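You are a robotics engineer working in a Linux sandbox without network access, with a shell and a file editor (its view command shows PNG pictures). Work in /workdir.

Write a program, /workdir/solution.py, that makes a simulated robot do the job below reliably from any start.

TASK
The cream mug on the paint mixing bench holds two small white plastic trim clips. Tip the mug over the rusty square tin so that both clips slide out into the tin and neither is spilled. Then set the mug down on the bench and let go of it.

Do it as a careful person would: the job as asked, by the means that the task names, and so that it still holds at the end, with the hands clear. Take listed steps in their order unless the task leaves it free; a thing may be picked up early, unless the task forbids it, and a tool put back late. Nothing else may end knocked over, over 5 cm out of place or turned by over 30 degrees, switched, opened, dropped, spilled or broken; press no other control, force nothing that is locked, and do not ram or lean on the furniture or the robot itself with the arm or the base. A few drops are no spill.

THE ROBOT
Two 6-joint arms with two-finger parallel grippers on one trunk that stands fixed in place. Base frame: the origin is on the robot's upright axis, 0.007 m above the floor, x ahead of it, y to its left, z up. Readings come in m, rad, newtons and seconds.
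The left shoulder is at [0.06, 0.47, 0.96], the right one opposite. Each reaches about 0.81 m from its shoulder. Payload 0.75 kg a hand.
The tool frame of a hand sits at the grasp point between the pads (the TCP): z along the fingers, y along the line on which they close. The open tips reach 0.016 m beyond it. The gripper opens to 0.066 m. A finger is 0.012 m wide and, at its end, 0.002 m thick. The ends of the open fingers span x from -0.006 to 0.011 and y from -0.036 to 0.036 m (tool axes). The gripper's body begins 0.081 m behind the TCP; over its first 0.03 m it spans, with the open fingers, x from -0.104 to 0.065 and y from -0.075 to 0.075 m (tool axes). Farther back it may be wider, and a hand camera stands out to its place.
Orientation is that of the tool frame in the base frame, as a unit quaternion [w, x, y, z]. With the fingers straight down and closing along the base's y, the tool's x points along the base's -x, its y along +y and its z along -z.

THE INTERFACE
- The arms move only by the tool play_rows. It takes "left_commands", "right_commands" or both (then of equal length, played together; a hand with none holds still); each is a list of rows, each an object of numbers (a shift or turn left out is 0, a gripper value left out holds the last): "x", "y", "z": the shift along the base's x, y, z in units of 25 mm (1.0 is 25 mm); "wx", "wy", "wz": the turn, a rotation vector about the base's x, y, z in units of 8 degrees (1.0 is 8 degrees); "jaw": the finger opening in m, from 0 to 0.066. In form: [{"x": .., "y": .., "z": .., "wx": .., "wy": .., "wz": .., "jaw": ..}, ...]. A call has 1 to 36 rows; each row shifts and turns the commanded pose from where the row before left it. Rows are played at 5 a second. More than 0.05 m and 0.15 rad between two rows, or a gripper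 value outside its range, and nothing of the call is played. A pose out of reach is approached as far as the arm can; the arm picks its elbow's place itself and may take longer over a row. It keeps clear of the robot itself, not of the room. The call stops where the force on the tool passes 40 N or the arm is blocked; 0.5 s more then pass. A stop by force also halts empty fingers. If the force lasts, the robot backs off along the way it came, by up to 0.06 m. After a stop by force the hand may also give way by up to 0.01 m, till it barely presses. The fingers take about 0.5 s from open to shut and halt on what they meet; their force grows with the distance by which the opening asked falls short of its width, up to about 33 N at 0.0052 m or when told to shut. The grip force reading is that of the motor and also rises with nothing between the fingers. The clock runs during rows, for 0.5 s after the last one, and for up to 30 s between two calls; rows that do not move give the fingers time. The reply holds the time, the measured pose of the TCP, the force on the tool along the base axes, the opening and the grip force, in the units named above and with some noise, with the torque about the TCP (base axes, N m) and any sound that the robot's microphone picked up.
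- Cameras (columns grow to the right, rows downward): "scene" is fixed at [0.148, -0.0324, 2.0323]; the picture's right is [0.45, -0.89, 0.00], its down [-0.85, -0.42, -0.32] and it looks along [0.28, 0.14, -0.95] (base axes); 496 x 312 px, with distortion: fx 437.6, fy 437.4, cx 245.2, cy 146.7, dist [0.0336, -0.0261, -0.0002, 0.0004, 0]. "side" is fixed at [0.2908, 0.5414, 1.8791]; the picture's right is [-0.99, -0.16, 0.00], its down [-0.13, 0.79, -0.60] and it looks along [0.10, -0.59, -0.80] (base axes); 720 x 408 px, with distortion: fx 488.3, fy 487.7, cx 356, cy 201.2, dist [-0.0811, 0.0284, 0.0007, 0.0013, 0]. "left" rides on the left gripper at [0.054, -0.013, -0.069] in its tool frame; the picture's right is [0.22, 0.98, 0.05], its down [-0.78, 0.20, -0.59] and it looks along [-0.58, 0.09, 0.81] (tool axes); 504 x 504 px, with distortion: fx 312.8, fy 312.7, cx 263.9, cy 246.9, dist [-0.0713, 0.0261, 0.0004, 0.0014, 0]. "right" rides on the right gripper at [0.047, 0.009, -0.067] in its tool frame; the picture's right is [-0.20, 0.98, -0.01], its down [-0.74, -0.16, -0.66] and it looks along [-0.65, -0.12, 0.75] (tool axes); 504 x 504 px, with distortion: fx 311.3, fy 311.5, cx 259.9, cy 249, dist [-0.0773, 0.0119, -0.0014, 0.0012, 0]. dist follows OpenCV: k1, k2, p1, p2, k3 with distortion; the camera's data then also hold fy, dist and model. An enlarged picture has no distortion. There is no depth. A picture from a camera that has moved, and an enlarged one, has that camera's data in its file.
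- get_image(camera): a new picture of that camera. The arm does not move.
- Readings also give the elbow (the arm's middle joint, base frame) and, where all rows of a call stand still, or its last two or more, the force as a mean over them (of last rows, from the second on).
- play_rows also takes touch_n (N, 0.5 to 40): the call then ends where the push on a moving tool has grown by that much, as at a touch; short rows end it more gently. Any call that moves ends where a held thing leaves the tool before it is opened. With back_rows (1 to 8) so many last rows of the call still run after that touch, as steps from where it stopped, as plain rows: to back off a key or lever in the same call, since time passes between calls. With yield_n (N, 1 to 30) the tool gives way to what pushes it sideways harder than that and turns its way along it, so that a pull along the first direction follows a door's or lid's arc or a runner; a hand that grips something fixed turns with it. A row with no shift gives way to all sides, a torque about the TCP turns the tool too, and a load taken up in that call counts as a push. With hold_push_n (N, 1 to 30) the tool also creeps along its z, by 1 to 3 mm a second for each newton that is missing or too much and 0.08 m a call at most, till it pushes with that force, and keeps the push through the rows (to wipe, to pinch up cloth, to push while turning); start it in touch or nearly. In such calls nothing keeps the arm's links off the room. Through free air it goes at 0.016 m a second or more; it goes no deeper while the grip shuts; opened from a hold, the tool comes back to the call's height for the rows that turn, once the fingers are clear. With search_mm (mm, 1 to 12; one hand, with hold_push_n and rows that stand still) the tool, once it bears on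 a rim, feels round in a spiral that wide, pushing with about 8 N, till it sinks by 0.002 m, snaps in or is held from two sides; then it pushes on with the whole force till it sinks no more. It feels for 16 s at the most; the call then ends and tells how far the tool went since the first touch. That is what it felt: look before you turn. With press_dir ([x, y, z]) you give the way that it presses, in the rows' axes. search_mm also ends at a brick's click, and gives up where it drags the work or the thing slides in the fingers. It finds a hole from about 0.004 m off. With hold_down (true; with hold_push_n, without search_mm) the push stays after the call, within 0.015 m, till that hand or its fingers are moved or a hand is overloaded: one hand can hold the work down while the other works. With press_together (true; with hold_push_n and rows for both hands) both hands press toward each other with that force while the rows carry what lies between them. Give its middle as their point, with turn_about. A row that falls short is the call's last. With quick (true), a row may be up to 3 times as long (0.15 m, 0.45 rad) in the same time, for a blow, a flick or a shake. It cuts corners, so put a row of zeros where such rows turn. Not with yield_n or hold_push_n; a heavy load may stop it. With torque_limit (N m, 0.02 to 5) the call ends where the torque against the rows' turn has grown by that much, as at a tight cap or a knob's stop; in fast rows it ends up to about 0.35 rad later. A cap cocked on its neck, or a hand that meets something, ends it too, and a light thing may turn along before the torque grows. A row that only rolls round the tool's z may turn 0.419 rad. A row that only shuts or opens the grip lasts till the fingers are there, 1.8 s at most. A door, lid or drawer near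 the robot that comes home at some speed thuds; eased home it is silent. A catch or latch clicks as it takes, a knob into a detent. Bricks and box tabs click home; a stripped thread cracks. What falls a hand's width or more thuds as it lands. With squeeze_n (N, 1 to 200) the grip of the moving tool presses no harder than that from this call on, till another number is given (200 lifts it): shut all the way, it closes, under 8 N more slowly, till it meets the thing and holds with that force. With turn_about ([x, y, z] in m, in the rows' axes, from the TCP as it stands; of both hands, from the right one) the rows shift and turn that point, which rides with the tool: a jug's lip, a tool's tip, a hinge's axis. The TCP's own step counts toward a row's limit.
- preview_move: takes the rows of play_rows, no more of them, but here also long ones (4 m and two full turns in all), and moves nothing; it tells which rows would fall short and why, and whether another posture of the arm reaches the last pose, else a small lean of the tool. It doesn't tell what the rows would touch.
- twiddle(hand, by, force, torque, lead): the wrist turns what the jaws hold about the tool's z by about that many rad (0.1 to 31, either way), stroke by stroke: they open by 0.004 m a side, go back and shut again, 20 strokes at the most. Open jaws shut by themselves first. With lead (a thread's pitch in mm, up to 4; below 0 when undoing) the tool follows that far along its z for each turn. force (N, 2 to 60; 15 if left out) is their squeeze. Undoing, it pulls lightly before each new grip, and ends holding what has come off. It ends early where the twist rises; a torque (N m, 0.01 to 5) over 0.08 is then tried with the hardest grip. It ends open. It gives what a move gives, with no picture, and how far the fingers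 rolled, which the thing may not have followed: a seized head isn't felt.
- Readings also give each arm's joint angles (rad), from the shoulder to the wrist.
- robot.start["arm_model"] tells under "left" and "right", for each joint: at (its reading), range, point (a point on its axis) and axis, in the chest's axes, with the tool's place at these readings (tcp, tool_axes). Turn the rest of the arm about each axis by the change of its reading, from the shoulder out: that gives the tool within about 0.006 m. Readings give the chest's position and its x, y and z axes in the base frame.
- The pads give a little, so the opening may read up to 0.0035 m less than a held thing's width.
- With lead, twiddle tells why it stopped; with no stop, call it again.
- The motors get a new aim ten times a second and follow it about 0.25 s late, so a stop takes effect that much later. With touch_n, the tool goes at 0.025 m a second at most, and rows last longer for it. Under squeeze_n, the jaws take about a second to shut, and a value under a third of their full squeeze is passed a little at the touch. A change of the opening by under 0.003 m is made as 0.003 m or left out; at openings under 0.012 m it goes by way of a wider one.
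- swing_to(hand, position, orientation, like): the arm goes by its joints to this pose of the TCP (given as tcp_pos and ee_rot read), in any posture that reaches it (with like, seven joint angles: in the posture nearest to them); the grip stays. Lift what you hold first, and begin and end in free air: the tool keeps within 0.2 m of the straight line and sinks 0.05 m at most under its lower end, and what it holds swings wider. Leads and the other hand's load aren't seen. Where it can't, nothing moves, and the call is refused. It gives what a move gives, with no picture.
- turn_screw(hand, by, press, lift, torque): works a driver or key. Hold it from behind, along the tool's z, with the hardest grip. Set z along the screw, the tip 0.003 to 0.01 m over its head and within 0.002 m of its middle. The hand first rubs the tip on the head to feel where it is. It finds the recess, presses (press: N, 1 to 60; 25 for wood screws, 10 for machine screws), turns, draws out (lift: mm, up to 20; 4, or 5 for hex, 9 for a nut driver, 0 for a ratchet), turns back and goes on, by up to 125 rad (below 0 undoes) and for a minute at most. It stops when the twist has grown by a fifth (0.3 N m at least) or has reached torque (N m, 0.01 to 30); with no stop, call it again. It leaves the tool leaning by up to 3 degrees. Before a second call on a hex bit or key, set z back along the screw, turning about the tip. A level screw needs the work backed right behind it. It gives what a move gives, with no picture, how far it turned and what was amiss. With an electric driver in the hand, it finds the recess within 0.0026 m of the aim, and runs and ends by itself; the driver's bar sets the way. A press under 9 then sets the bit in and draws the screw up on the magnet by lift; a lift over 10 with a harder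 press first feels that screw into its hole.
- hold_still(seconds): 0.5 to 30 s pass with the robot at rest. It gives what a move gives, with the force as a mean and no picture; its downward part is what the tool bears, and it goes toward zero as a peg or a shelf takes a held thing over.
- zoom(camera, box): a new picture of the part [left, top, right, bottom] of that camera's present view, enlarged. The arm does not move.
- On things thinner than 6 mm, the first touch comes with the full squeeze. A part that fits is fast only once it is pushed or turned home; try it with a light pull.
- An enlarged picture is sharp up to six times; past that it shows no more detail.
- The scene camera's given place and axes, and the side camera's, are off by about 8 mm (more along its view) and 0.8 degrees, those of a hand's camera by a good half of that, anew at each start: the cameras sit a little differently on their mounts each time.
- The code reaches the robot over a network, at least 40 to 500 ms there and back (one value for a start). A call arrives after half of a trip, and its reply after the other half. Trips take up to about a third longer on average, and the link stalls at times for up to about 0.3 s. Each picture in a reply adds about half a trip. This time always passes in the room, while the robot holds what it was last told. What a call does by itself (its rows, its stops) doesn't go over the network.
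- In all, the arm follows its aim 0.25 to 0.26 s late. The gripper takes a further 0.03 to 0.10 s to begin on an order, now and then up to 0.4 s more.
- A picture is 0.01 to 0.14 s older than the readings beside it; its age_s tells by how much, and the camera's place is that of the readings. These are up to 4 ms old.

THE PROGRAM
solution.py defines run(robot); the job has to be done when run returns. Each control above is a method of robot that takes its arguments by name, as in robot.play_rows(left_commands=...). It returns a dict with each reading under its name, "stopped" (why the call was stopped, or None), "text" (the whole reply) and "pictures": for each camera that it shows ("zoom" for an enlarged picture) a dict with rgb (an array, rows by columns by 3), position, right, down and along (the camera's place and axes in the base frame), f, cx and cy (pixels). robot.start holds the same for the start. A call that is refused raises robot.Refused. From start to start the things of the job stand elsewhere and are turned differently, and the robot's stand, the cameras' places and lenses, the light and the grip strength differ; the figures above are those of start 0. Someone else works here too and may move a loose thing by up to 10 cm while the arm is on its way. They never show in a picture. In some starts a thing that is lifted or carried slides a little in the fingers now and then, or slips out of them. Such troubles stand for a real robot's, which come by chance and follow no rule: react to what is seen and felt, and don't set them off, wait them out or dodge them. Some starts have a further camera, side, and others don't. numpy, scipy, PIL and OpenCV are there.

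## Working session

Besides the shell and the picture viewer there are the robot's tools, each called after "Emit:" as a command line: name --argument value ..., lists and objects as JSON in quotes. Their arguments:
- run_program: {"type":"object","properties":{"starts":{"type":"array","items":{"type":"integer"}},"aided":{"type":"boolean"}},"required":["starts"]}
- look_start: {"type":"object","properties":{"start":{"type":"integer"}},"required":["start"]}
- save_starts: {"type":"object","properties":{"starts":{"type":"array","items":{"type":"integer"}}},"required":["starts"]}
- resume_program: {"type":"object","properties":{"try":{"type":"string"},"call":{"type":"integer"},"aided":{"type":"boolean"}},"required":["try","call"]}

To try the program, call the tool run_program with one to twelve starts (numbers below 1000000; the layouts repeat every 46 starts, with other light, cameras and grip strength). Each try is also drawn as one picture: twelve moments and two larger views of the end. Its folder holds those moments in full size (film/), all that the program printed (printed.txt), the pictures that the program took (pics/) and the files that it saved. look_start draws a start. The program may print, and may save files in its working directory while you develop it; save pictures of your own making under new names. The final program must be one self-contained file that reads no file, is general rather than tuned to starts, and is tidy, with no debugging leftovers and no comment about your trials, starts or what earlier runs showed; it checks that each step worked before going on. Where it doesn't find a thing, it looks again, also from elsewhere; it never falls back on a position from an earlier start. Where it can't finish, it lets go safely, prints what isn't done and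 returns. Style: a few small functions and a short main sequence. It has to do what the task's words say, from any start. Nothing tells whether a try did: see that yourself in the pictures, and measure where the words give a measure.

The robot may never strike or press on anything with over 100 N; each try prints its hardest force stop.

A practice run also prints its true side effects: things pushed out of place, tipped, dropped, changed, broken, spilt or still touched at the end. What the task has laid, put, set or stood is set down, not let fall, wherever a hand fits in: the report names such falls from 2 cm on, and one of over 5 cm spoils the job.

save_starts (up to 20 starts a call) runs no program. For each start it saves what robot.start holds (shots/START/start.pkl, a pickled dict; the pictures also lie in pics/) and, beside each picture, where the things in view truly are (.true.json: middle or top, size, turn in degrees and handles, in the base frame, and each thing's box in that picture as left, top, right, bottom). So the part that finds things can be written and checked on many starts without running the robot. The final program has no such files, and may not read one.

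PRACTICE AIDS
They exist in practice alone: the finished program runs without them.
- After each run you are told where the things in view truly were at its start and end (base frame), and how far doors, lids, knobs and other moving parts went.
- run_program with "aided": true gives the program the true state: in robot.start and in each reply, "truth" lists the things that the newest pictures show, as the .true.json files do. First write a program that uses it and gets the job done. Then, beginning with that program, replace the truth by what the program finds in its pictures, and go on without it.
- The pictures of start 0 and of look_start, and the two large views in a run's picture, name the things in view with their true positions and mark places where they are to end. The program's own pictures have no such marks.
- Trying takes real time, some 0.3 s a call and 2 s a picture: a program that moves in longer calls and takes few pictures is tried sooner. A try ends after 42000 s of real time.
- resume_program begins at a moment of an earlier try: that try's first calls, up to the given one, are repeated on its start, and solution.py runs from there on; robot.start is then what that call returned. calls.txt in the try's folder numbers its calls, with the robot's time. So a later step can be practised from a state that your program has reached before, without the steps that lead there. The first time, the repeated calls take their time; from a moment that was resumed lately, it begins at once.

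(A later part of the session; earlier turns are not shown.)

Emit:
run_program --starts '[62,9,19,506,554,601,650,698,749,797,850,895]' --aided true

```text
start 62: the program ran to its end; ended at 134 s after 85 calls; force stops 0; side effects: none; picture: runs/030_start62/film.png
truly, at the start (base frame, m): mug middle [0.593, -0.093, 0.934], turned 166.0 degrees; rusty brush tin middle [0.545, 0.06, 0.949], turned 165.0 degrees; trim clip middle [0.597, -0.094, 0.902], turned -104.0 degrees; trim clip middle [0.623, -0.1, 0.902], turned -104.0 degrees; masking tape roll middle [0.406, 0.516, 0.94], turned -77.0 degrees; masking tape roll middle [0.411, 0.345, 0.94], turned -11.0 degrees; spray gun cup middle [0.401, 0.67, 0.944], turned -103.0 degrees; spray gun cup middle [0.541, 0.668, 0.944], turned -104.0 degrees; stirring stick middle [0.523, -0.284, 0.891], turned -62.0 degrees; engine enamel tin middle [0.413, 0.815, 0.936], turned -104.0 degrees
truly, at the end (base frame, m): mug middle [0.626, -0.098, 0.934], turned 146.0 degrees; rusty brush tin middle [0.545, 0.06, 0.949], turned 165.0 degrees; trim clip middle [0.512, 0.091, 0.897], turned -178.0 degrees; trim clip middle [0.51, 0.075, 0.895], turned 176.0 degrees; masking tape roll middle [0.406, 0.516, 0.94], turned -77.0 degrees; masking tape roll middle [0.411, 0.345, 0.94], turned -11.0 degrees; spray gun cup middle [0.401, 0.67, 0.944], turned -103.0 degrees; spray gun cup middle [0.541, 0.668, 0.944], turned -104.0 degrees; stirring stick middle [0.523, -0.284, 0.891], turned -62.0 degrees; engine enamel tin middle [0.413, 0.815, 0.936], turned -104.0 degrees
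truly, parts that move: kitchen scale tare button slides from 0 (shut) to 2 (open) mm: -0 at the start, -0 to -0 on the way, -0 at the end
The mug has been emptied over the tin and stands on the bench.

start 9: the program ran to its end; ended at 115 s after 87 calls; force stops 0; side effects: none; picture: runs/030_start9/film.png
truly, at the start (base frame, m): mug middle [0.455, -0.114, 0.936], turned 164.0 degrees; rusty brush tin middle [0.46, 0.053, 0.951], turned -110.0 degrees; trim clip middle [0.459, -0.115, 0.904], turned -106.0 degrees; trim clip middle [0.484, -0.122, 0.904], turned -106.0 degrees; masking tape roll middle [0.333, 0.462, 0.901], turned -91.0 degrees; spray gun cup middle [0.334, 0.617, 0.946], turned -105.0 degrees; masking tape roll middle [0.331, 0.292, 0.901], turned -103.0 degrees; spray gun cup middle [0.473, 0.609, 0.946], turned -106.0 degrees; stirring stick middle [0.345, -0.25, 0.892], turned -94.0 degrees; engine enamel tin middle [0.351, 0.761, 0.937], turned -107.0 degrees; gun washer start button middle [0.575, 0.643, 0.958], slid to -0.0 (shut 0.0, open 0.004); mixing cup middle [0.602, -0.327, 0.944], turned -131.0 degrees; mixing bench middle drawer middle [0.446, 0.45, 0.749], slid to 0.0 (shut 0.0, open 0.336)
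truly, at the end (base frame, m): mug middle [0.466, -0.085, 0.936], turned 151.0 degrees; rusty brush tin middle [0.46, 0.053, 0.951], turned -110.0 degrees; trim clip middle [0.413, 0.066, 0.897], turned -12.0 degrees; trim clip middle [0.491, 0.037, 0.897], turned -155.0 degrees; masking tape roll middle [0.333, 0.462, 0.901], turned -91.0 degrees; spray gun cup middle [0.334, 0.617, 0.946], turned -105.0 degrees; masking tape roll middle [0.331, 0.292, 0.901], turned -103.0 degrees; spray gun cup middle [0.473, 0.609, 0.946], turned -106.0 degrees; stirring stick middle [0.345, -0.25, 0.892], turned -94.0 degrees; engine enamel tin middle [0.351, 0.761, 0.937], turned -107.0 degrees; gun washer start button middle [0.575, 0.643, 0.958], slid to -0.0 (shut 0.0, open 0.004); mixing cup middle [0.602, -0.327, 0.944], turned -131.0 degrees; mixing bench middle drawer middle [0.446, 0.45, 0.749], slid to 0.0 (shut 0.0, open 0.336)
truly, parts that move: gun washer start button slides from 0 (shut) to 4 (open) mm: -0 at the start, -0 to -0 on the way, -0 at the end; mixing bench middle drawer slides from 0 (shut) to 336 (open) mm: 0 at the start, 0 to 0 on the way, 0 at the end; mixing bench right drawer slides from 0 (shut) to 336 (open) mm: 0 at the start, 0 to 0 on the way, 0 at the end; kitchen scale tare button slides from 0 (shut) to 2 (open) mm: -0 at the start, -0 to -0 on the way, -0 at the end
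The mug has been emptied over the tin and stands on the bench.

start 19: the program ran to its end; ended at 231 s after 139 calls; force stops 0; side effects: none; picture: runs/030_start19/film.png
truly, at the start (base frame, m): mug middle [0.48, 0.036, 0.919], turned 174.0 degrees; rusty brush tin middle [0.491, 0.169, 0.934], turned 70.0 degrees; masking tape roll middle [0.329, 0.481, 0.884], turned -90.0 degrees; spray gun cup middle [0.326, 0.635, 0.929], turned -104.0 degrees; masking tape roll middle [0.338, 0.278, 0.925], turned -58.0 degrees; spray gun cup middle [0.465, 0.631, 0.929], turned -105.0 degrees; engine enamel tin middle [0.339, 0.78, 0.921], turned -105.0 degrees; gun washer start button middle [0.566, 0.668, 0.942], slid to -0.0 (shut 0.0, open 0.004); mixing cup middle [0.598, -0.313, 0.927], turned -91.0 degrees; stirring stick middle [0.364, -0.17, 0.876], turned -62.0 degrees; mixing bench middle drawer middle [0.443, 0.471, 0.732], slid to 0.0 (shut 0.0, open 0.336)
truly, at the end (base frame, m): mug middle [0.377, -0.051, 0.919], turned -160.0 degrees; rusty brush tin middle [0.491, 0.169, 0.934], turned 70.0 degrees; trim clip middle [0.521, 0.144, 0.882], turned -65.0 degrees; trim clip middle [0.518, 0.123, 0.88], turned -13.0 degrees; masking tape roll middle [0.329, 0.481, 0.884], turned -90.0 degrees; spray gun cup middle [0.326, 0.635, 0.929], turned -104.0 degrees; masking tape roll middle [0.338, 0.278, 0.925], turned -58.0 degrees; spray gun cup middle [0.465, 0.631, 0.929], turned -105.0 degrees; engine enamel tin middle [0.339, 0.78, 0.921], turned -105.0 degrees; gun washer start button middle [0.566, 0.668, 0.942], slid to -0.0 (shut 0.0, open 0.004); mixing cup middle [0.598, -0.313, 0.927], turned -91.0 degrees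; stirring stick middle [0.364, -0.17, 0.876], turned -62.0 degrees; mixing bench middle drawer middle [0.443, 0.471, 0.732], slid to 0.0 (shut 0.0, open 0.336)
truly, parts that move: gun washer start button slides from 0 (shut) to 4 (open) mm: -0 at the start, -0 to -0 on the way, -0 at the end; mixing bench middle drawer slides from 0 (shut) to 336 (open) mm: 0 at the start, 0 to 0 on the way, 0 at the end; kitchen scale tare button slides from 0 (shut) to 2 (open) mm: -0 at the start, -0 to -0 on the way, -0 at the end; mixing bench right drawer slides from 0 (shut) to 336 (open) mm: 0 at the start, 0 to 0 on the way, 0 at the end
The mug has been emptied over the tin and stands on the bench.

start 506: the program ran to its end; ended at 216 s after 157 calls; force stops 0; side effects: none; picture: runs/030_start506/film.png
truly, at the start (base frame, m): mug middle [0.481, 0.006, 0.92], turned 174.0 degrees; rusty brush tin middle [0.477, 0.16, 0.935], turned -106.0 degrees; trim clip middle [0.486, 0.005, 0.889], turned -96.0 degrees; trim clip middle [0.511, 0.002, 0.889], turned -96.0 degrees; masking tape roll middle [0.334, 0.512, 0.885], turned -90.0 degrees; spray gun cup middle [0.332, 0.666, 0.93], turned -104.0 degrees; masking tape roll middle [0.395, 0.32, 0.885], turned -140.0 degrees; spray gun cup middle [0.471, 0.661, 0.93], turned -105.0 degrees; gun washer start button middle [0.572, 0.698, 0.943], slid to -0.0 (shut 0.0, open 0.004); engine enamel tin middle [0.346, 0.811, 0.922], turned -105.0 degrees; mixing cup middle [0.6, -0.283, 0.928], turned -92.0 degrees; stirring stick middle [0.33, -0.148, 0.877], turned -86.0 degrees; mixing bench middle drawer middle [0.421, 0.503, 0.733], slid to 0.0268 (shut 0.0, open 0.336)
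truly, at the end (base frame, m): mug middle [0.39, 0.006, 0.92], turned -145.0 degrees; rusty brush tin middle [0.477, 0.16, 0.935], turned -106.0 degrees; trim clip middle [0.507, 0.131, 0.884], turned -171.0 degrees; trim clip middle [0.481, 0.127, 0.882], turned 54.0 degrees; masking tape roll middle [0.334, 0.512, 0.885], turned -90.0 degrees; spray gun cup middle [0.332, 0.666, 0.93], turned -104.0 degrees; masking tape roll middle [0.395, 0.32, 0.885], turned -140.0 degrees; spray gun cup middle [0.471, 0.661, 0.93], turned -105.0 degrees; gun washer start button middle [0.572, 0.698, 0.943], slid to -0.0 (shut 0.0, open 0.004); mixing cup middle [0.6, -0.283, 0.928], turned -92.0 degrees; stirring stick middle [0.33, -0.148, 0.877], turned -86.0 degrees; mixing bench middle drawer middle [0.421, 0.503, 0.733], slid to 0.0268 (shut 0.0, open 0.336)
truly, parts that move: gun washer start button slides from 0 (shut) to 4 (open) mm: -0 at the start, -0 to -0 on the way, -0 at the end; mixing bench middle drawer slides from 0 (shut) to 336 (open) mm: 26.8 at the start, 26.8 to 26.8 on the way, 26.8 at the end; mixing bench right drawer slides from 0 (shut) to 336 (open) mm: 0 at the start, 0 to 0 on the way, 0 at the end; kitchen scale tare button slides from 0 (shut) to 2 (open) mm: -0 at the start, -0 to -0 on the way, -0 at the end
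The mug has been emptied over the tin and stands on the bench.

start 554: the program ran to its end; ended at 272 s after 163 calls; force stops 0; side effects: none; picture: runs/030_start554/film.png
truly, at the start (base frame, m): mug middle [0.539, -0.02, 0.928], turned 165.0 degrees; rusty brush tin middle [0.548, 0.313, 0.943], turned 4.0 degrees; trim clip middle [0.544, -0.021, 0.896], turned -105.0 degrees; trim clip middle [0.569, -0.028, 0.896], turned -105.0 degrees; masking tape roll middle [0.407, 0.315, 0.934], turned 153.0 degrees; spray gun cup middle [0.433, 0.645, 0.938], turned -129.0 degrees; masking tape roll middle [0.479, 0.509, 0.893], turned -102.0 degrees; stirring stick middle [0.426, -0.221, 0.884], turned -60.0 degrees; mixing cup middle [0.613, -0.362, 0.936], turned -87.0 degrees; spray gun cup middle [0.62, 0.61, 0.938], turned -138.0 degrees; engine enamel tin middle [0.453, 0.803, 0.929], turned -109.0 degrees
truly, at the end (base frame, m): mug middle [0.538, -0.044, 0.928], turned -164.0 degrees; rusty brush tin middle [0.548, 0.313, 0.943], turned 4.0 degrees; trim clip middle [0.531, 0.265, 0.889], turned 17.0 degrees; trim clip middle [0.5, 0.294, 0.889], turned -18.0 degrees; masking tape roll middle [0.407, 0.315, 0.934], turned 153.0 degrees; spray gun cup middle [0.433, 0.645, 0.938], turned -129.0 degrees; masking tape roll middle [0.479, 0.509, 0.893], turned -102.0 degrees; stirring stick middle [0.426, -0.221, 0.884], turned -60.0 degrees; mixing cup middle [0.613, -0.362, 0.936], turned -87.0 degrees; spray gun cup middle [0.62, 0.61, 0.938], turned -138.0 degrees
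truly, parts that move: mixing bench right drawer slides from 0 (shut) to 336 (open) mm: 55.9 at the start, 55.9 to 55.9 on the way, 55.9 at the end; kitchen scale tare button slides from 0 (shut) to 2 (open) mm: -0 at the start, -0 to -0 on the way, -0 at the end; mixing bench middle drawer slides from 0 (shut) to 336 (open) mm: 0 at the start, 0 to 0 on the way, 0 at the end; gun washer start button slides from 0 (shut) to 4 (open) mm: -0 at the start, -0 to -0 on the way, -0 at the end
Trouble: the mug is not where it was
The mug has been emptied over the tin and stands on the bench.

start 601: the program ran to its end; ended at 187 s after 142 calls; force stops 0; side effects: none; picture: runs/030_start601/film.png
truly, at the start (base frame, m): mug middle [0.614, -0.076, 0.93], turned -158.0 degrees; rusty brush tin middle [0.52, 0.061, 0.945], turned -65.0 degrees; trim clip middle [0.619, -0.074, 0.898], turned -68.0 degrees; trim clip middle [0.643, -0.065, 0.898], turned -68.0 degrees; masking tape roll middle [0.329, 0.542, 0.895], turned -51.0 degrees; masking tape roll middle [0.358, 0.381, 0.895], turned -120.0 degrees; spray gun cup middle [0.303, 0.716, 0.94], turned -99.0 degrees; spray gun cup middle [0.443, 0.723, 0.94], turned -100.0 degrees; kitchen scale tare button middle [0.573, 0.346, 0.901], slid to -0.0 (shut 0.0, open 0.002); stirring stick middle [0.519, -0.277, 0.886], turned -114.0 degrees; mixing bench middle drawer middle [0.432, 0.562, 0.743], slid to 0.0 (shut 0.0, open 0.336)
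truly, at the end (base frame, m): mug middle [0.525, -0.096, 0.93], turned 170.0 degrees; rusty brush tin middle [0.52, 0.061, 0.945], turned -65.0 degrees; trim clip middle [0.51, 0.103, 0.891], turned -47.0 degrees; trim clip middle [0.53, 0.119, 0.891], turned 19.0 degrees; masking tape roll middle [0.329, 0.542, 0.895], turned -51.0 degrees; masking tape roll middle [0.358, 0.381, 0.895], turned -120.0 degrees; spray gun cup middle [0.303, 0.716, 0.94], turned -99.0 degrees; spray gun cup middle [0.443, 0.723, 0.94], turned -100.0 degrees; kitchen scale tare button middle [0.573, 0.346, 0.901], slid to -0.0 (shut 0.0, open 0.002); stirring stick middle [0.519, -0.277, 0.886], turned -114.0 degrees; mixing bench middle drawer middle [0.432, 0.562, 0.743], slid to 0.0 (shut 0.0, open 0.336)
truly, parts that move: kitchen scale tare button slides from 0 (shut) to 2 (open) mm: -0 at the start, -0 to -0 on the way, -0 at the end; mixing bench middle drawer slides from 0 (shut) to 336 (open) mm: 0 at the start, 0 to 0 on the way, 0 at the end; mixing bench right drawer slides from 0 (shut) to 336 (open) mm: 58.6 at the start, 58.6 to 58.6 on the way, 58.6 at the end
The mug has been emptied over the tin and stands on the bench.

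start 650: the program ran to its end; ended at 261 s after 144 calls; force stops 0; side effects: none; picture: runs/030_start650/film.png
truly, at the start (base frame, m): mug middle [0.526, -0.113, 0.929], turned 177.0 degrees; rusty brush tin middle [0.497, 0.166, 0.944], turned -88.0 degrees; trim clip middle [0.531, -0.113, 0.898], turned -93.0 degrees; trim clip middle [0.557, -0.114, 0.898], turned -93.0 degrees; masking tape roll middle [0.337, 0.495, 0.894], turned -60.0 degrees; masking tape roll middle [0.342, 0.357, 0.894], turned -96.0 degrees; stirring stick middle [0.388, -0.341, 0.886], turned -70.0 degrees; spray gun cup middle [0.316, 0.707, 0.939], turned -76.0 degrees; spray gun cup middle [0.469, 0.664, 0.939], turned -70.0 degrees; kitchen scale tare button middle [0.598, 0.356, 0.901], slid to -0.0 (shut 0.0, open 0.002); gun washer start button middle [0.54, 0.737, 0.952], slid to -0.0 (shut 0.0, open 0.004); engine enamel tin middle [0.303, 0.825, 0.931], turned -99.0 degrees; mixing bench middle drawer middle [0.397, 0.525, 0.742], slid to 0.0394 (shut 0.0, open 0.336)
truly, at the end (base frame, m): mug middle [0.436, -0.098, 0.929], turned -168.0 degrees; rusty brush tin middle [0.497, 0.166, 0.944], turned -88.0 degrees; trim clip middle [0.49, 0.175, 0.891], turned 163.0 degrees; trim clip middle [0.514, 0.202, 0.891], turned -95.0 degrees; masking tape roll middle [0.337, 0.495, 0.894], turned -60.0 degrees; masking tape roll middle [0.342, 0.357, 0.894], turned -96.0 degrees; stirring stick middle [0.388, -0.341, 0.886], turned -70.0 degrees; spray gun cup middle [0.316, 0.707, 0.939], turned -76.0 degrees; spray gun cup middle [0.469, 0.664, 0.939], turned -70.0 degrees; kitchen scale tare button middle [0.598, 0.356, 0.901], slid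 to -0.0 (shut 0.0, open 0.002); gun washer start button middle [0.54, 0.737, 0.952], slid to -0.0 (shut 0.0, open 0.004); engine enamel tin middle [0.303, 0.825, 0.931], turned -99.0 degrees; mixing bench middle drawer middle [0.397, 0.525, 0.742], slid to 0.0394 (shut 0.0, open 0.336)
truly, parts that move: kitchen scale tare button slides from 0 (shut) to 2 (open) mm: -0 at the start, -0 to -0 on the way, -0 at the end; gun washer start button slides from 0 (shut) to 4 (open) mm: -0 at the start, -0 to -0 on the way, -0 at the end; mixing bench middle drawer slides from 0 (shut) to 336 (open) mm: 39.4 at the start, 39.4 to 39.4 on the way, 39.4 at the end; mixing bench right drawer slides from 0 (shut) to 336 (open) mm: 44.6 at the start, 44.6 to 44.6 on the way, 44.6 at the end
The mug has been emptied over the tin and stands on the bench.

start 698: the program ran to its end; ended at 237 s after 142 calls; force stops 0; side effects: none; picture: runs/030_start698/film.png
truly, at the start (base frame, m): mug middle [0.542, -0.094, 0.928], turned 171.0 degrees; rusty brush tin middle [0.575, 0.14, 0.943], turned 116.0 degrees; trim clip middle [0.547, -0.095, 0.896], turned -99.0 degrees; trim clip middle [0.572, -0.099, 0.896], turned -99.0 degrees; masking tape roll middle [0.427, 0.451, 0.893], turned -96.0 degrees; masking tape roll middle [0.408, 0.616, 0.893], turned 137.0 degrees; spray gun cup middle [0.343, 0.752, 0.938], turned -99.0 degrees; spray gun cup middle [0.456, 0.733, 0.938], turned -123.0 degrees; stirring stick middle [0.455, -0.237, 0.884], turned -114.0 degrees
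truly, at the end (base frame, m): mug middle [0.517, -0.091, 0.928], turned -158.0 degrees; rusty brush tin middle [0.575, 0.141, 0.943], turned 116.0 degrees; trim clip middle [0.613, 0.135, 0.889], turned 53.0 degrees; trim clip middle [0.57, 0.119, 0.891], turned -119.0 degrees; masking tape roll middle [0.427, 0.451, 0.893], turned -96.0 degrees; masking tape roll middle [0.408, 0.616, 0.893], turned 137.0 degrees; spray gun cup middle [0.343, 0.752, 0.938], turned -99.0 degrees; spray gun cup middle [0.456, 0.733, 0.938], turned -123.0 degrees; stirring stick middle [0.455, -0.237, 0.884], turned -114.0 degrees
truly, parts that move: mixing bench right drawer slides from 0 (shut) to 336 (open) mm: 50.1 at the start, 50.1 to 50.1 on the way, 50.1 at the end; kitchen scale tare button slides from 0 (shut) to 2 (open) mm: -0 at the start, -0 to -0 on the way, -0 at the end
The mug has been emptied over the tin and stands on the bench.

start 749: the program ran to its end; ended at 253 s after 153 calls; force stops 0; side effects: none; picture: runs/030_start749/film.png
truly, at the start (base frame, m): mug middle [0.572, 0.005, 0.921], turned 179.0 degrees; rusty brush tin middle [0.587, 0.203, 0.936], turned 120.0 degrees; masking tape roll middle [0.427, 0.478, 0.886], turned -151.0 degrees; masking tape roll middle [0.408, 0.707, 0.886], turned -36.0 degrees; spray gun cup middle [0.362, 0.842, 0.931], turned -100.0 degrees
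truly, at the end (base frame, m): mug middle [0.513, -0.008, 0.921], turned -151.0 degrees; rusty brush tin middle [0.587, 0.203, 0.936], turned 120.0 degrees; trim clip middle [0.575, 0.155, 0.882], turned 135.0 degrees; trim clip middle [0.62, 0.191, 0.882], turned 141.0 degrees; masking tape roll middle [0.427, 0.478, 0.886], turned -151.0 degrees; masking tape roll middle [0.408, 0.707, 0.886], turned -36.0 degrees; spray gun cup middle [0.362, 0.842, 0.931], turned -100.0 degrees
truly, parts that move: mixing bench right drawer slides from 0 (shut) to 336 (open) mm: 60.1 at the start, 60.1 to 60.1 on the way, 60.1 at the end; kitchen scale tare button slides from 0 (shut) to 2 (open) mm: -0 at the start, -0 to -0 on the way, -0 at the end
The mug has been emptied over the tin and stands on the bench.

start 797: the program ran to its end; ended at 222 s after 147 calls; force stops 0; side effects: none; picture: runs/030_start797/film.png
truly, at the start (base frame, m): mug middle [0.637, -0.155, 0.931], turned -170.0 degrees; rusty brush tin middle [0.584, 0.18, 0.946], turned -165.0 degrees; trim clip middle [0.642, -0.154, 0.899], turned -80.0 degrees; trim clip middle [0.667, -0.15, 0.899], turned -80.0 degrees; masking tape roll middle [0.395, 0.479, 0.896], turned -85.0 degrees; spray gun cup middle [0.38, 0.633, 0.941], turned -99.0 degrees; masking tape roll middle [0.41, 0.309, 0.936], turned 173.0 degrees; spray gun cup middle [0.519, 0.639, 0.941], turned -100.0 degrees; stirring stick middle [0.536, -0.321, 0.887], turned -75.0 degrees; engine enamel tin middle [0.382, 0.778, 0.932], turned -101.0 degrees; gun washer start button middle [0.617, 0.684, 0.953], slid to -0.0 (shut 0.0, open 0.004); mixing bench middle drawer middle [0.459, 0.476, 0.744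], slid to 0.0502 (shut 0.0, open 0.336)
truly, at the end (base frame, m): mug middle [0.51, -0.097, 0.931], turned -172.0 degrees; rusty brush tin middle [0.584, 0.18, 0.946], turned -165.0 degrees; trim clip middle [0.598, 0.136, 0.892], turned 103.0 degrees; trim clip middle [0.577, 0.188, 0.894], turned 7.0 degrees; masking tape roll middle [0.395, 0.479, 0.896], turned -85.0 degrees; spray gun cup middle [0.38, 0.633, 0.941], turned -99.0 degrees; masking tape roll middle [0.41, 0.309, 0.936], turned 173.0 degrees; spray gun cup middle [0.519, 0.639, 0.941], turned -100.0 degrees; stirring stick middle [0.536, -0.321, 0.887], turned -75.0 degrees; engine enamel tin middle [0.382, 0.778, 0.932], turned -101.0 degrees; gun washer start button middle [0.617, 0.684, 0.953], slid to -0.0 (shut 0.0, open 0.004); mixing bench middle drawer middle [0.459, 0.476, 0.744], slid to 0.0502 (shut 0.0, open 0.336)
truly, parts that move: gun washer start button slides from 0 (shut) to 4 (open) mm: -0 at the start, -0 to -0 on the way, -0 at the end; mixing bench middle drawer slides from 0 (shut) to 336 (open) mm: 50.2 at the start, 50.2 to 50.2 on the way, 50.2 at the end; mixing bench right drawer slides from 0 (shut) to 336 (open) mm: 0 at the start, 0 to 0 on the way, 0 at the end; kitchen scale tare button slides from 0 (shut) to 2 (open) mm: -0 at the start, -0 to -0 on the way, -0 at the end
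The mug has been emptied over the tin and stands on the bench.

start 850: the program ran to its end; ended at 188 s after 133 calls; force stops 0; side effects: none; picture: runs/030_start850/film.png
truly, at the start (base frame, m): mug middle [0.573, -0.124, 0.934], turned -163.0 degrees; rusty brush tin middle [0.628, 0.076, 0.949], turned -85.0 degrees; trim clip middle [0.578, -0.122, 0.902], turned -73.0 degrees; trim clip middle [0.603, -0.115, 0.902], turned -73.0 degrees; masking tape roll middle [0.344, 0.556, 0.899], turned -34.0 degrees; masking tape roll middle [0.385, 0.367, 0.899], turned -112.0 degrees; spray gun cup middle [0.344, 0.715, 0.944], turned -157.0 degrees; stirring stick middle [0.459, -0.307, 0.89], turned -40.0 degrees; spray gun cup middle [0.459, 0.696, 0.944], turned -111.0 degrees; gun washer start button middle [0.561, 0.704, 0.956], slid to -0.0 (shut 0.0, open 0.004); engine enamel tin middle [0.332, 0.81, 0.935], turned -104.0 degrees; mixing bench middle drawer middle [0.441, 0.504, 0.747], slid to 0.0 (shut 0.0, open 0.336)
truly, at the end (base frame, m): mug middle [0.536, -0.105, 0.934], turned -167.0 degrees; rusty brush tin middle [0.628, 0.076, 0.949], turned -85.0 degrees; masking tape roll middle [0.344, 0.556, 0.899], turned -34.0 degrees; masking tape roll middle [0.385, 0.367, 0.899], turned -112.0 degrees; spray gun cup middle [0.344, 0.715, 0.944], turned -157.0 degrees; stirring stick middle [0.459, -0.307, 0.89], turned -40.0 degrees; spray gun cup middle [0.459, 0.696, 0.944], turned -111.0 degrees; gun washer start button middle [0.561, 0.704, 0.956], slid to -0.0 (shut 0.0, open 0.004); engine enamel tin middle [0.332, 0.81, 0.935], turned -104.0 degrees; mixing bench middle drawer middle [0.441, 0.504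, 0.747], slid to 0.0 (shut 0.0, open 0.336)
truly, parts that move: gun washer start button slides from 0 (shut) to 4 (open) mm: -0 at the start, -0 to -0 on the way, -0 at the end; mixing bench middle drawer slides from 0 (shut) to 336 (open) mm: 0 at the start, 0 to 0 on the way, 0 at the end; mixing bench right drawer slides from 0 (shut) to 336 (open) mm: 41.5 at the start, 41.5 to 41.5 on the way, 41.5 at the end; kitchen scale tare button slides from 0 (shut) to 2 (open) mm: -0 at the start, -0 to -0 on the way, -0 at the end
The mug has been emptied over the tin and stands on the bench.

start 895: the program ran to its end; ended at 113 s after 84 calls; force stops 0; side effects: none; picture: runs/030_start895/film.png
truly, at the start (base frame, m): mug middle [0.625, -0.14, 0.923], turned 173.0 degrees; rusty brush tin middle [0.527, 0.085, 0.938], turned -61.0 degrees; masking tape roll middle [0.426, 0.509, 0.888], turned -92.0 degrees; masking tape roll middle [0.422, 0.338, 0.888], turned -104.0 degrees; spray gun cup middle [0.43, 0.663, 0.933], turned -106.0 degrees; stirring stick middle [0.47, -0.291, 0.88], turned -53.0 degrees; spray gun cup middle [0.569, 0.653, 0.933], turned -107.0 degrees; engine enamel tin middle [0.449, 0.807, 0.925], turned -107.0 degrees; mixing cup middle [0.662, -0.35, 0.931], turned -60.0 degrees
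truly, at the end (base frame, m): mug middle [0.641, -0.127, 0.923], turned 153.0 degrees; rusty brush tin middle [0.527, 0.085, 0.938], turned -61.0 degrees; masking tape roll middle [0.426, 0.509, 0.888], turned -92.0 degrees; masking tape roll middle [0.422, 0.338, 0.888], turned -104.0 degrees; spray gun cup middle [0.43, 0.663, 0.933], turned -106.0 degrees; stirring stick middle [0.47, -0.291, 0.88], turned -53.0 degrees; spray gun cup middle [0.569, 0.653, 0.933], turned -107.0 degrees; engine enamel tin middle [0.449, 0.807, 0.925], turned -107.0 degrees; mixing cup middle [0.662, -0.35, 0.931], turned -60.0 degrees
truly, parts that move: mixing bench right drawer slides from 0 (shut) to 336 (open) mm: 0 at the start, 0 to 0 on the way, 0 at the end; kitchen scale tare button slides from 0 (shut) to 2 (open) mm: -0 at the start, -0 to -0 on the way, -0 at the end
The mug has been emptied over the tin and stands on the bench.
```

```bash
cd /workdir && wc -l dev/main.py && sed -n 1,330p dev/main.py
```

```text
971 dev/main.py
"""Tip the two trim clips out of the cream mug into the rusty tin, then set the mug down.

Poses are 4 x 4 matrices. The frame of the mug and that of the tin sit in the middle of the foot
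with z up; the mug's handle is on its -x side. A hand's frame sits at the TCP with x along the
fingers, y along their closing line and the hand camera on its -z side.
"""
from collections import namedtuple
from contextlib import suppress
from itertools import islice, product
from operator import itemgetter

import cv2
import numpy as np
from numpy.linalg import inv, norm
from scipy.interpolate import CubicSpline
from scipy.spatial.transform import Rotation

UP = np.array([0.0, 0.0, 1.0])
MUG_RADIUS, MUG_HEIGHT = 0.039, 0.095
TIN_HALF, TIN_HEIGHT = 0.062, 0.125
CUP_RADIUS = 0.045
SEARCH_LEVEL = 0.88     # level on which pictures are searched; the hand camera measures the bench
CARRY_HEIGHT = 0.255    # of the handle over the bench: the mug clears the tin however it hangs
POUR_HEIGHT = 0.13      # of the handle over the tin's rim: the tipped mug's lip clears the rim
GRIP_PITCH = 22         # dip of the fingers as they take the handle
CARRY_PITCH = -5        # and as they carry the mug, which then cannot slide off them
LANDING_PITCH = 18      # and as they set it down: the least that keeps the hand off the bench
HOOK_SKEWS = (62, 69, 76, 83, 90)   # angles between fingers and handle: one finger through the loop
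PINCH_SKEWS = (0, -12, 12)          # and one finger on each side of it
EASY_STRETCH = 0.88     # share of an arm's length up to which it moves well
SAG = 11                # angle by which the mug's weight turns it in the fingers
OPEN, AJAR = 0.066, 0.024
CLIPS = 2
ATTEMPTS = 9
READY, HIGH, ABOVE, BEFORE, CLOSE, ENTERING, AT_HANDLE = range(7)     # stages of a hand's way to the mug
BLURS = np.array([0.6, 1.5, 3, 6, 12])


class Trouble(Exception):
    """A step did not work."""


# ---------------------------------------------------------------- geometry

def frame(position=(0, 0, 0), yaw=0.0, pitch=0.0, roll=0.0):
    """A pose whose x axis has the heading yaw and dips by pitch (degrees)."""
    pose = np.eye(4)
    pose[:3, :3] = Rotation.from_euler("ZYX", [yaw, pitch, roll], degrees=True).as_matrix()
    pose[:3, 3] = position
    return pose


def place(poses, points):
    return points @ np.swapaxes(poses[..., :3, :3], -1, -2) + poses[..., None, :3, 3]


def unit(vectors):
    return vectors / (norm(vectors, axis=-1, keepdims=True) + 1e-12)


def heading(vector):
    return np.degrees(np.arctan2(vector[1], vector[0]))


def gap(start, goal):
    """Shift (m) and turn (rotation vector, degrees) that lead from one pose to another."""
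    turn = Rotation.from_matrix(goal[:3, :3] @ start[:3, :3].T).as_rotvec(degrees=True)
    return goal[:3, 3] - start[:3, 3], turn


def near(one, other, metres, degrees=360):
    shift, turn = gap(one, other)
    return norm(shift) < metres and norm(turn) < degrees


def raised(pose, height):
    return frame(height * UP) @ pose


def tilt(pose):
    return np.degrees(np.arccos(min(pose[2, 2], 1)))


def crossing(lines):
    """The point that best suits points which may be off along their lines of sight: (misfit, point)."""
    points = [point for point, _ in lines]
    weights = [np.eye(3) - 0.9 * np.outer(ray, ray) for _, ray in lines]
    best = inv(sum(weights)) @ sum(weight @ point for weight, point in zip(weights, points))
    return np.sqrt(sum(miss @ weight @ miss for weight, miss in zip(weights, points - best))), best


def along(poses, count=7):
    """Poses on the straight ways from each given pose to the next."""
    shares = np.linspace(0, 1, count)[:, None]
    parts = np.repeat(np.array(poses[:-1])[:, None], count, 1)
    for part, goal in zip(parts, poses[1:]):
        shift, turn = gap(part[0], goal)
        part[:, :3, :3] = Rotation.from_rotvec(shares * turn, degrees=True).as_matrix() @ part[:, :3, :3]
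        part[:, :3, 3] += shares * shift
    return parts.reshape(-1, 4, 4)


# ---------------------------------------------------------------- shapes

def arc(centre, radius, first, last, count):
    return centre + radius * np.exp(1j * np.radians(np.linspace(first, last, count)))


def ring(radius, height, count=24):
    circle = arc(0, radius, 0, 360, count + 1)[1:]
    return np.c_[circle.real, circle.imag, np.full(count, height)]


def sweep(path, profile):
    """Grid of points and normals of a profile drawn along a level path (both complex)."""
    outward = -1j * np.gradient(path)
    flat = path[:, None] + (outward / abs(outward))[:, None] * profile.real
    points = np.dstack(np.broadcast_arrays(flat.real, flat.imag, profile.imag))
    return np.dstack([points, unit(np.cross(*np.gradient(points, axis=(0, 1))))])


def outline(surfaces, inside, eye):
    """Evenly spread points, with tangents, of the outline that surfaces show to an eye."""
    found = []
    for grid in surfaces:
        for rows in grid, grid.swapaxes(0, 1):
            facing = ((rows[..., :3] - eye) * rows[..., 3:]).sum(-1)
            i, j = np.nonzero(facing[:-1] * facing[1:] < 0)
            share = facing[i, j] / (facing[i, j] - facing[i + 1, j])
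            found.append(rows[i, j] + share[:, None] * (rows[i + 1, j] - rows[i, j]))
    points, normals = np.hsplit(np.vstack(found), 2)
    rays = unit(eye - points)
    keep = np.unique(rays * norm(eye - 0.05 * UP) // 0.004, axis=0, return_index=True)[1]
    keep = keep[~inside(points[keep] + np.arange(0, 0.12, 0.004)[:, None, None] * rays[keep]).any(0)]
    return points[keep], np.cross(normals, rays)[keep]


HANDLE = CubicSpline(range(9), [38.5 + 18j, 51 + 23j, 61 + 32j, 68.5 + 46j, 71.5 + 58.5j,
                                68.5 + 70j, 62 + 79j, 52 + 82j, 40 + 78j])(np.linspace(1, 7, 24)) / 1000
MUG_WALL = np.r_[arc(-3.3 + 5.2j, 2.2, -100, -10, 4), np.linspace(-1.1 + 12j, 90j, 20),
                 arc(-2.3 + 92.7j, 2.3, 0, 200, 6)] / 1000
HANDLE_SECTION = arc(0, 0.0054, 1, 361, 13) - arc(0, 0.0014, -1, -361, 13)
MUG_SURFACES = [sweep(arc(0, MUG_RADIUS, 0, 360, 49), MUG_WALL),
                sweep(HANDLE, HANDLE_SECTION)[..., [0, 2, 1, 3, 5, 4]] * [-1, 1, 1, -1, 1, 1]]
TIN_PLAN = np.outer([1, 1j, -1, -1j], np.r_[np.linspace(60 - 54j, 60 + 54j, 20), arc(57 + 57j, 3, 0, 90, 3)])
TIN_SURFACES = [sweep(TIN_PLAN.ravel() / 1000, profile / 1000) for profile in
                (np.r_[arc(-1 + 2j, 2, -100, 0, 4), np.linspace(5j, 118j, 16)], arc(123j, 2, -60, 240, 8))]
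CUP_WALL = np.r_[arc(-12 + 2j, 2, -100, -10, 4), np.linspace(-9.5 + 8j, -1 + 104j, 20), arc(-1 + 109j, 1, -30, 200, 6)]
CUP_SURFACES = [sweep(arc(0, CUP_RADIUS, 0, 360, 49), CUP_WALL / 1000)]
HANDLE_BAR, LOOP = (-0.0695, 0, 0.058), (-0.049, 0, 0.059)
MUG_HULL = np.r_[ring(MUG_RADIUS, MUG_HEIGHT), ring(MUG_RADIUS, 0), [HANDLE_BAR]]
HAND_HULL = np.array([(x, side * y, z) for side in (-1, 1) for x, y, z in (
    (0, 42, 0), (-40, 60, 0), (-81, 75, -20), (-81, 75, 20), (-125, 75, -20), (-81, 25, 104), (-70, 30, -65),
    (-180, 45, -30), (-240, 45, -30))]) / 1000
GRIPPER_HULL = HAND_HULL[HAND_HULL[:, 0] > -0.1]


def in_mug(points):
    x, y, z = np.moveaxis(points, -1, 0)
    inside = (np.hypot(x, y) < MUG_RADIUS - 0.0025) & (abs(z - MUG_HEIGHT / 2) < MUG_HEIGHT / 2 - 0.004)
    near = (abs(y) < 0.004) & (x < -MUG_RADIUS)
    inside[near] = abs((1j * z - x)[near, None] - HANDLE).min(1) < 0.003
    return inside


def in_tin(points):
    return (abs(points - TIN_HEIGHT / 2 * UP) < TIN_HALF - 0.004).all(-1)


def in_cup(points):
    x, y, z = np.moveaxis(points, -1, 0)
    return (np.hypot(x, y) < 0.032 + 0.08 * z) & (abs(z - 0.055) < 0.051)


def finger_corners(opening):
    """Corners of both fingers' outlines as the hand camera sees them, in the hand's frame."""
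    one = np.array([[-35, 5, 20.7], [16.7, 0, 2.3], [16.7, 0, -7.6], [16.7, 2.2, -7.6], [-15, 15.7, -14]]) / 1000
    one[:, 1] += opening / 2
    return one[::-1] * [1, -1, 1], one


def finger_outline(opening):
    lines = [np.linspace(a, b, int(norm(b - a) / 0.0016))[1:-1] for corners in finger_corners(opening)
             for a, b in zip(corners, corners[1:]) if norm(b - a) > 0.008]
    return np.vstack(lines), unit(np.vstack([np.gradient(line, axis=0) for line in lines]))


# tone: a picture that is higher on the thing than round it; colour: one that is 1 on it and 0 elsewhere
Thing = namedtuple("Thing", "name radius height least_score outline tone colour")
MUG = Thing("mug", MUG_RADIUS, MUG_HEIGHT, 0.38, lambda eye: outline(MUG_SURFACES, in_mug, eye),
            lambda view: view.pale_warmth(), lambda view: view.cream())
TIN = Thing("tin", TIN_HALF, TIN_HEIGHT, 0.25, lambda eye: outline(TIN_SURFACES, in_tin, eye),
            lambda view: -view.light / 3, lambda view: view.rust())


# ---------------------------------------------------------------- pictures

def sample(image, pixels):
    pixels = np.atleast_2d(pixels).astype(np.complex64)
    return cv2.remap(image, pixels.real.copy(), pixels.imag.copy(), cv2.INTER_LINEAR)


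def slope(image):
    return (cv2.Scharr(image, -1, 1, 0) + 1j * cv2.Scharr(image, -1, 0, 1)) / 32


def level_grid(near, far, right, left, step):
    return np.mgrid[near:far:step, right:left:step, 0:1].reshape(3, -1).T + SEARCH_LEVEL * UP


class View:
    """One picture with its camera. Places in it are complex: column + i row."""

    def __init__(self, picture):
        self.picture = picture
        self.pose = np.eye(4)
        self.pose[:3] = np.column_stack([picture[key] for key in ("right", "down", "along", "position")])
        rgb = np.asarray(picture["rgb"], np.float32)
        red, green, blue = np.moveaxis(np.log(cv2.GaussianBlur(rgb, (0, 0), 1.1) + 12), 2, 0)
        self.warm, self.red = red - blue, red - green
        self.light = np.log(cv2.GaussianBlur(rgb.mean(2), (0, 0), 0.8) + 25)
        self.free = np.ones_like(self.light)

    def pixels(self, points):
        lens = self.picture
        k1, k2, p1, p2, k3 = lens.get("dist", np.zeros(5))
        local = (points - self.pose[:3, 3]) @ self.pose[:3, :3]
        flat = (local[..., 0] + 1j * local[..., 1]) / np.maximum(local[..., 2], 0.005)
        r2 = np.minimum(abs(flat) ** 2, 2)
        flat = flat * (1 + r2 * (k1 + r2 * (k2 + r2 * k3)) + 2 * (p2 * flat.real + p1 * flat.imag))
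        flat = flat + r2 * complex(p2, p1)
        return lens["cx"] + lens["f"] * flat.real + 1j * (lens["cy"] + lens.get("fy", lens["f"]) * flat.imag)

    def region(self, corners):
        """Mask of the convex body that has these corners."""
        pixels = self.pixels(corners)
        polygon = cv2.convexHull(np.c_[pixels.real, pixels.imag].astype(np.int32))
        return cv2.fillPoly(np.zeros_like(self.light), [polygon], 1)

    def hide(self, corners):
        self.free *= 1 - cv2.dilate(self.region(corners), np.ones((9, 9)))

    def hide_fingers(self, hand, opening):
        for corners in finger_corners(opening):
            corners[[0, -1]] += 0.5 * (corners[[0, -1]] - corners[[1, -2]])
            self.hide(place(hand, corners))

    def eye_in(self, pose):
        return (inv(pose) @ self.pose)[:3, 3]

    def scale(self, point):
        """Pixels to the metre at a point."""
        return self.picture["f"] / norm(point - self.pose[:3, 3])

    def pale_warmth(self):
        return self.warm + self.light / 10 - 4 * np.maximum(self.red - np.median(self.red) - 0.13, 0)

    def against_bench(self):
        """Warmth, redness and lightness, each less that of the bench's grey."""
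        grey = self.free * (abs(self.warm) < 0.4)
        bench = self.pixels(level_grid(0.35, 0.75, -0.35, 0.35, 0.02))
        values = sample(np.dstack([self.warm, self.red, self.light, grey]), bench)[0]
        values = values[values[:, 3] >= values[:, 3].max() - 0.01]
        warm, red, light, _ = np.median(values[values[:, 2] >= np.percentile(values[:, 2], 30)], 0)
        return self.warm - warm, self.red - red, self.light - light

    def cream(self):
        warm, red, _ = self.against_bench()
        return np.clip(warm / 0.06 - 0.3, 0, 1) * (warm < 0.35) * (red < np.minimum(0.02 + warm / 2, 0.13))

    def rust(self):
        warm, red, light = self.against_bench()
        brown = np.clip(warm / 0.2, 0, 1) * (red > 0.35 * warm) * (red < 0.1 + 0.7 * warm) * (light < 0)
        return 0.7 * brown + 0.3 * np.clip(-light / 0.4, 0, 1)

    def bare(self):
        """Mask of what looks like the bench's top or a red stain on it."""
        warm, red, light = self.against_bench()
        return np.float32(((abs(warm) < 0.15) | (red > 0.8 * abs(warm))) & (light > -0.9))

    def edges(self, tone):
        """Ever more blurred maps of the edges' directions and of the way in which the tone rises."""
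        def crest(field, floor):
            return self.free * field / (cv2.dilate(abs(field), np.ones((3, 3))) + floor ** 2)

        rise = slope(tone)
        lines = crest(slope(self.light) ** 2 + slope(2.5 * self.warm) ** 2, 0.02)
        steps = crest(rise * abs(rise), 0.012)
        maps = np.dstack([0.65 * lines.real, 0.65 * lines.imag, 0.35 * steps.real, 0.35 * steps.imag])
        return [cv2.GaussianBlur(maps, (0, 0), blur) * np.float32(np.hypot(1, blur)) for blur in BLURS]

    def agreement(self, edges, poses, points, tangents):
        """For each pose, how well each point of an outline lies on an edge."""
        pixels = self.pixels(place(poses, points))
        inward = 1j * (self.pixels(place(poses, points + 1e-4 * tangents)) - pixels)
        inward /= abs(inward) + 1e-12
        wanted = np.stack([(inward ** 2).real, (inward ** 2).imag, inward.real, inward.imag], -1)
        return (sample(edges, pixels) * wanted).sum(-1)

    def score(self, edges, poses, points, tangents):
        """For each pose, how well the part of an outline that is in sight lies on edges."""
        in_sight = sample(self.free, self.pixels(place(poses, points))).sum(1)
        return self.agreement(edges, poses, points, tangents).sum(1) / np.maximum(in_sight, len(points) / 3)


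def search(view, edges, shape, guess, spread, pivot, seed, rounds):
    """One narrowing random search for the pose at which an outline follows the edges: (score, pose)."""
    def posed(steps):
        change = np.tile(np.eye(4), (len(steps), 1, 1))
        change[:, :3, :3] = Rotation.from_rotvec(steps[:, 3:] * spread[3:], degrees=True).as_matrix()
        change[:, :3, 3] = steps[:, :3] * spread[:3] / 1000 @ guess[:3, :3] + pivot - change[:, :3, :3] @ pivot
        return guess @ change

    random = np.random.default_rng(seed)
    mean, scatter = np.zeros(6), np.eye(6)
    for count in [600] * 2 + [200] * rounds:
        steps = np.vstack([mean, random.multivariate_normal(mean, scatter, count)])
        poses = posed(steps)
        points, tangents = shape(view.eye_in(poses[0]))
        if len(points) < 10:
            return 0.0, guess
        stray = np.median(view.pixels(place(poses[:30], points)).std(0))
        scores = view.agreement(edges[abs(BLURS - stray / 4).argmin()], poses, points, tangents).mean(1)
        best = steps[np.argsort(0.003 * (steps ** 2).sum(1) - scores)[:20]]
        scatter = 0.35 * scatter + 0.65 * (best - mean).T @ (best - mean) / len(best)
        mean = best.mean(0)
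    poses = posed(mean[None])
    return view.score(edges[0], poses, points, tangents)[0], poses[0]
```

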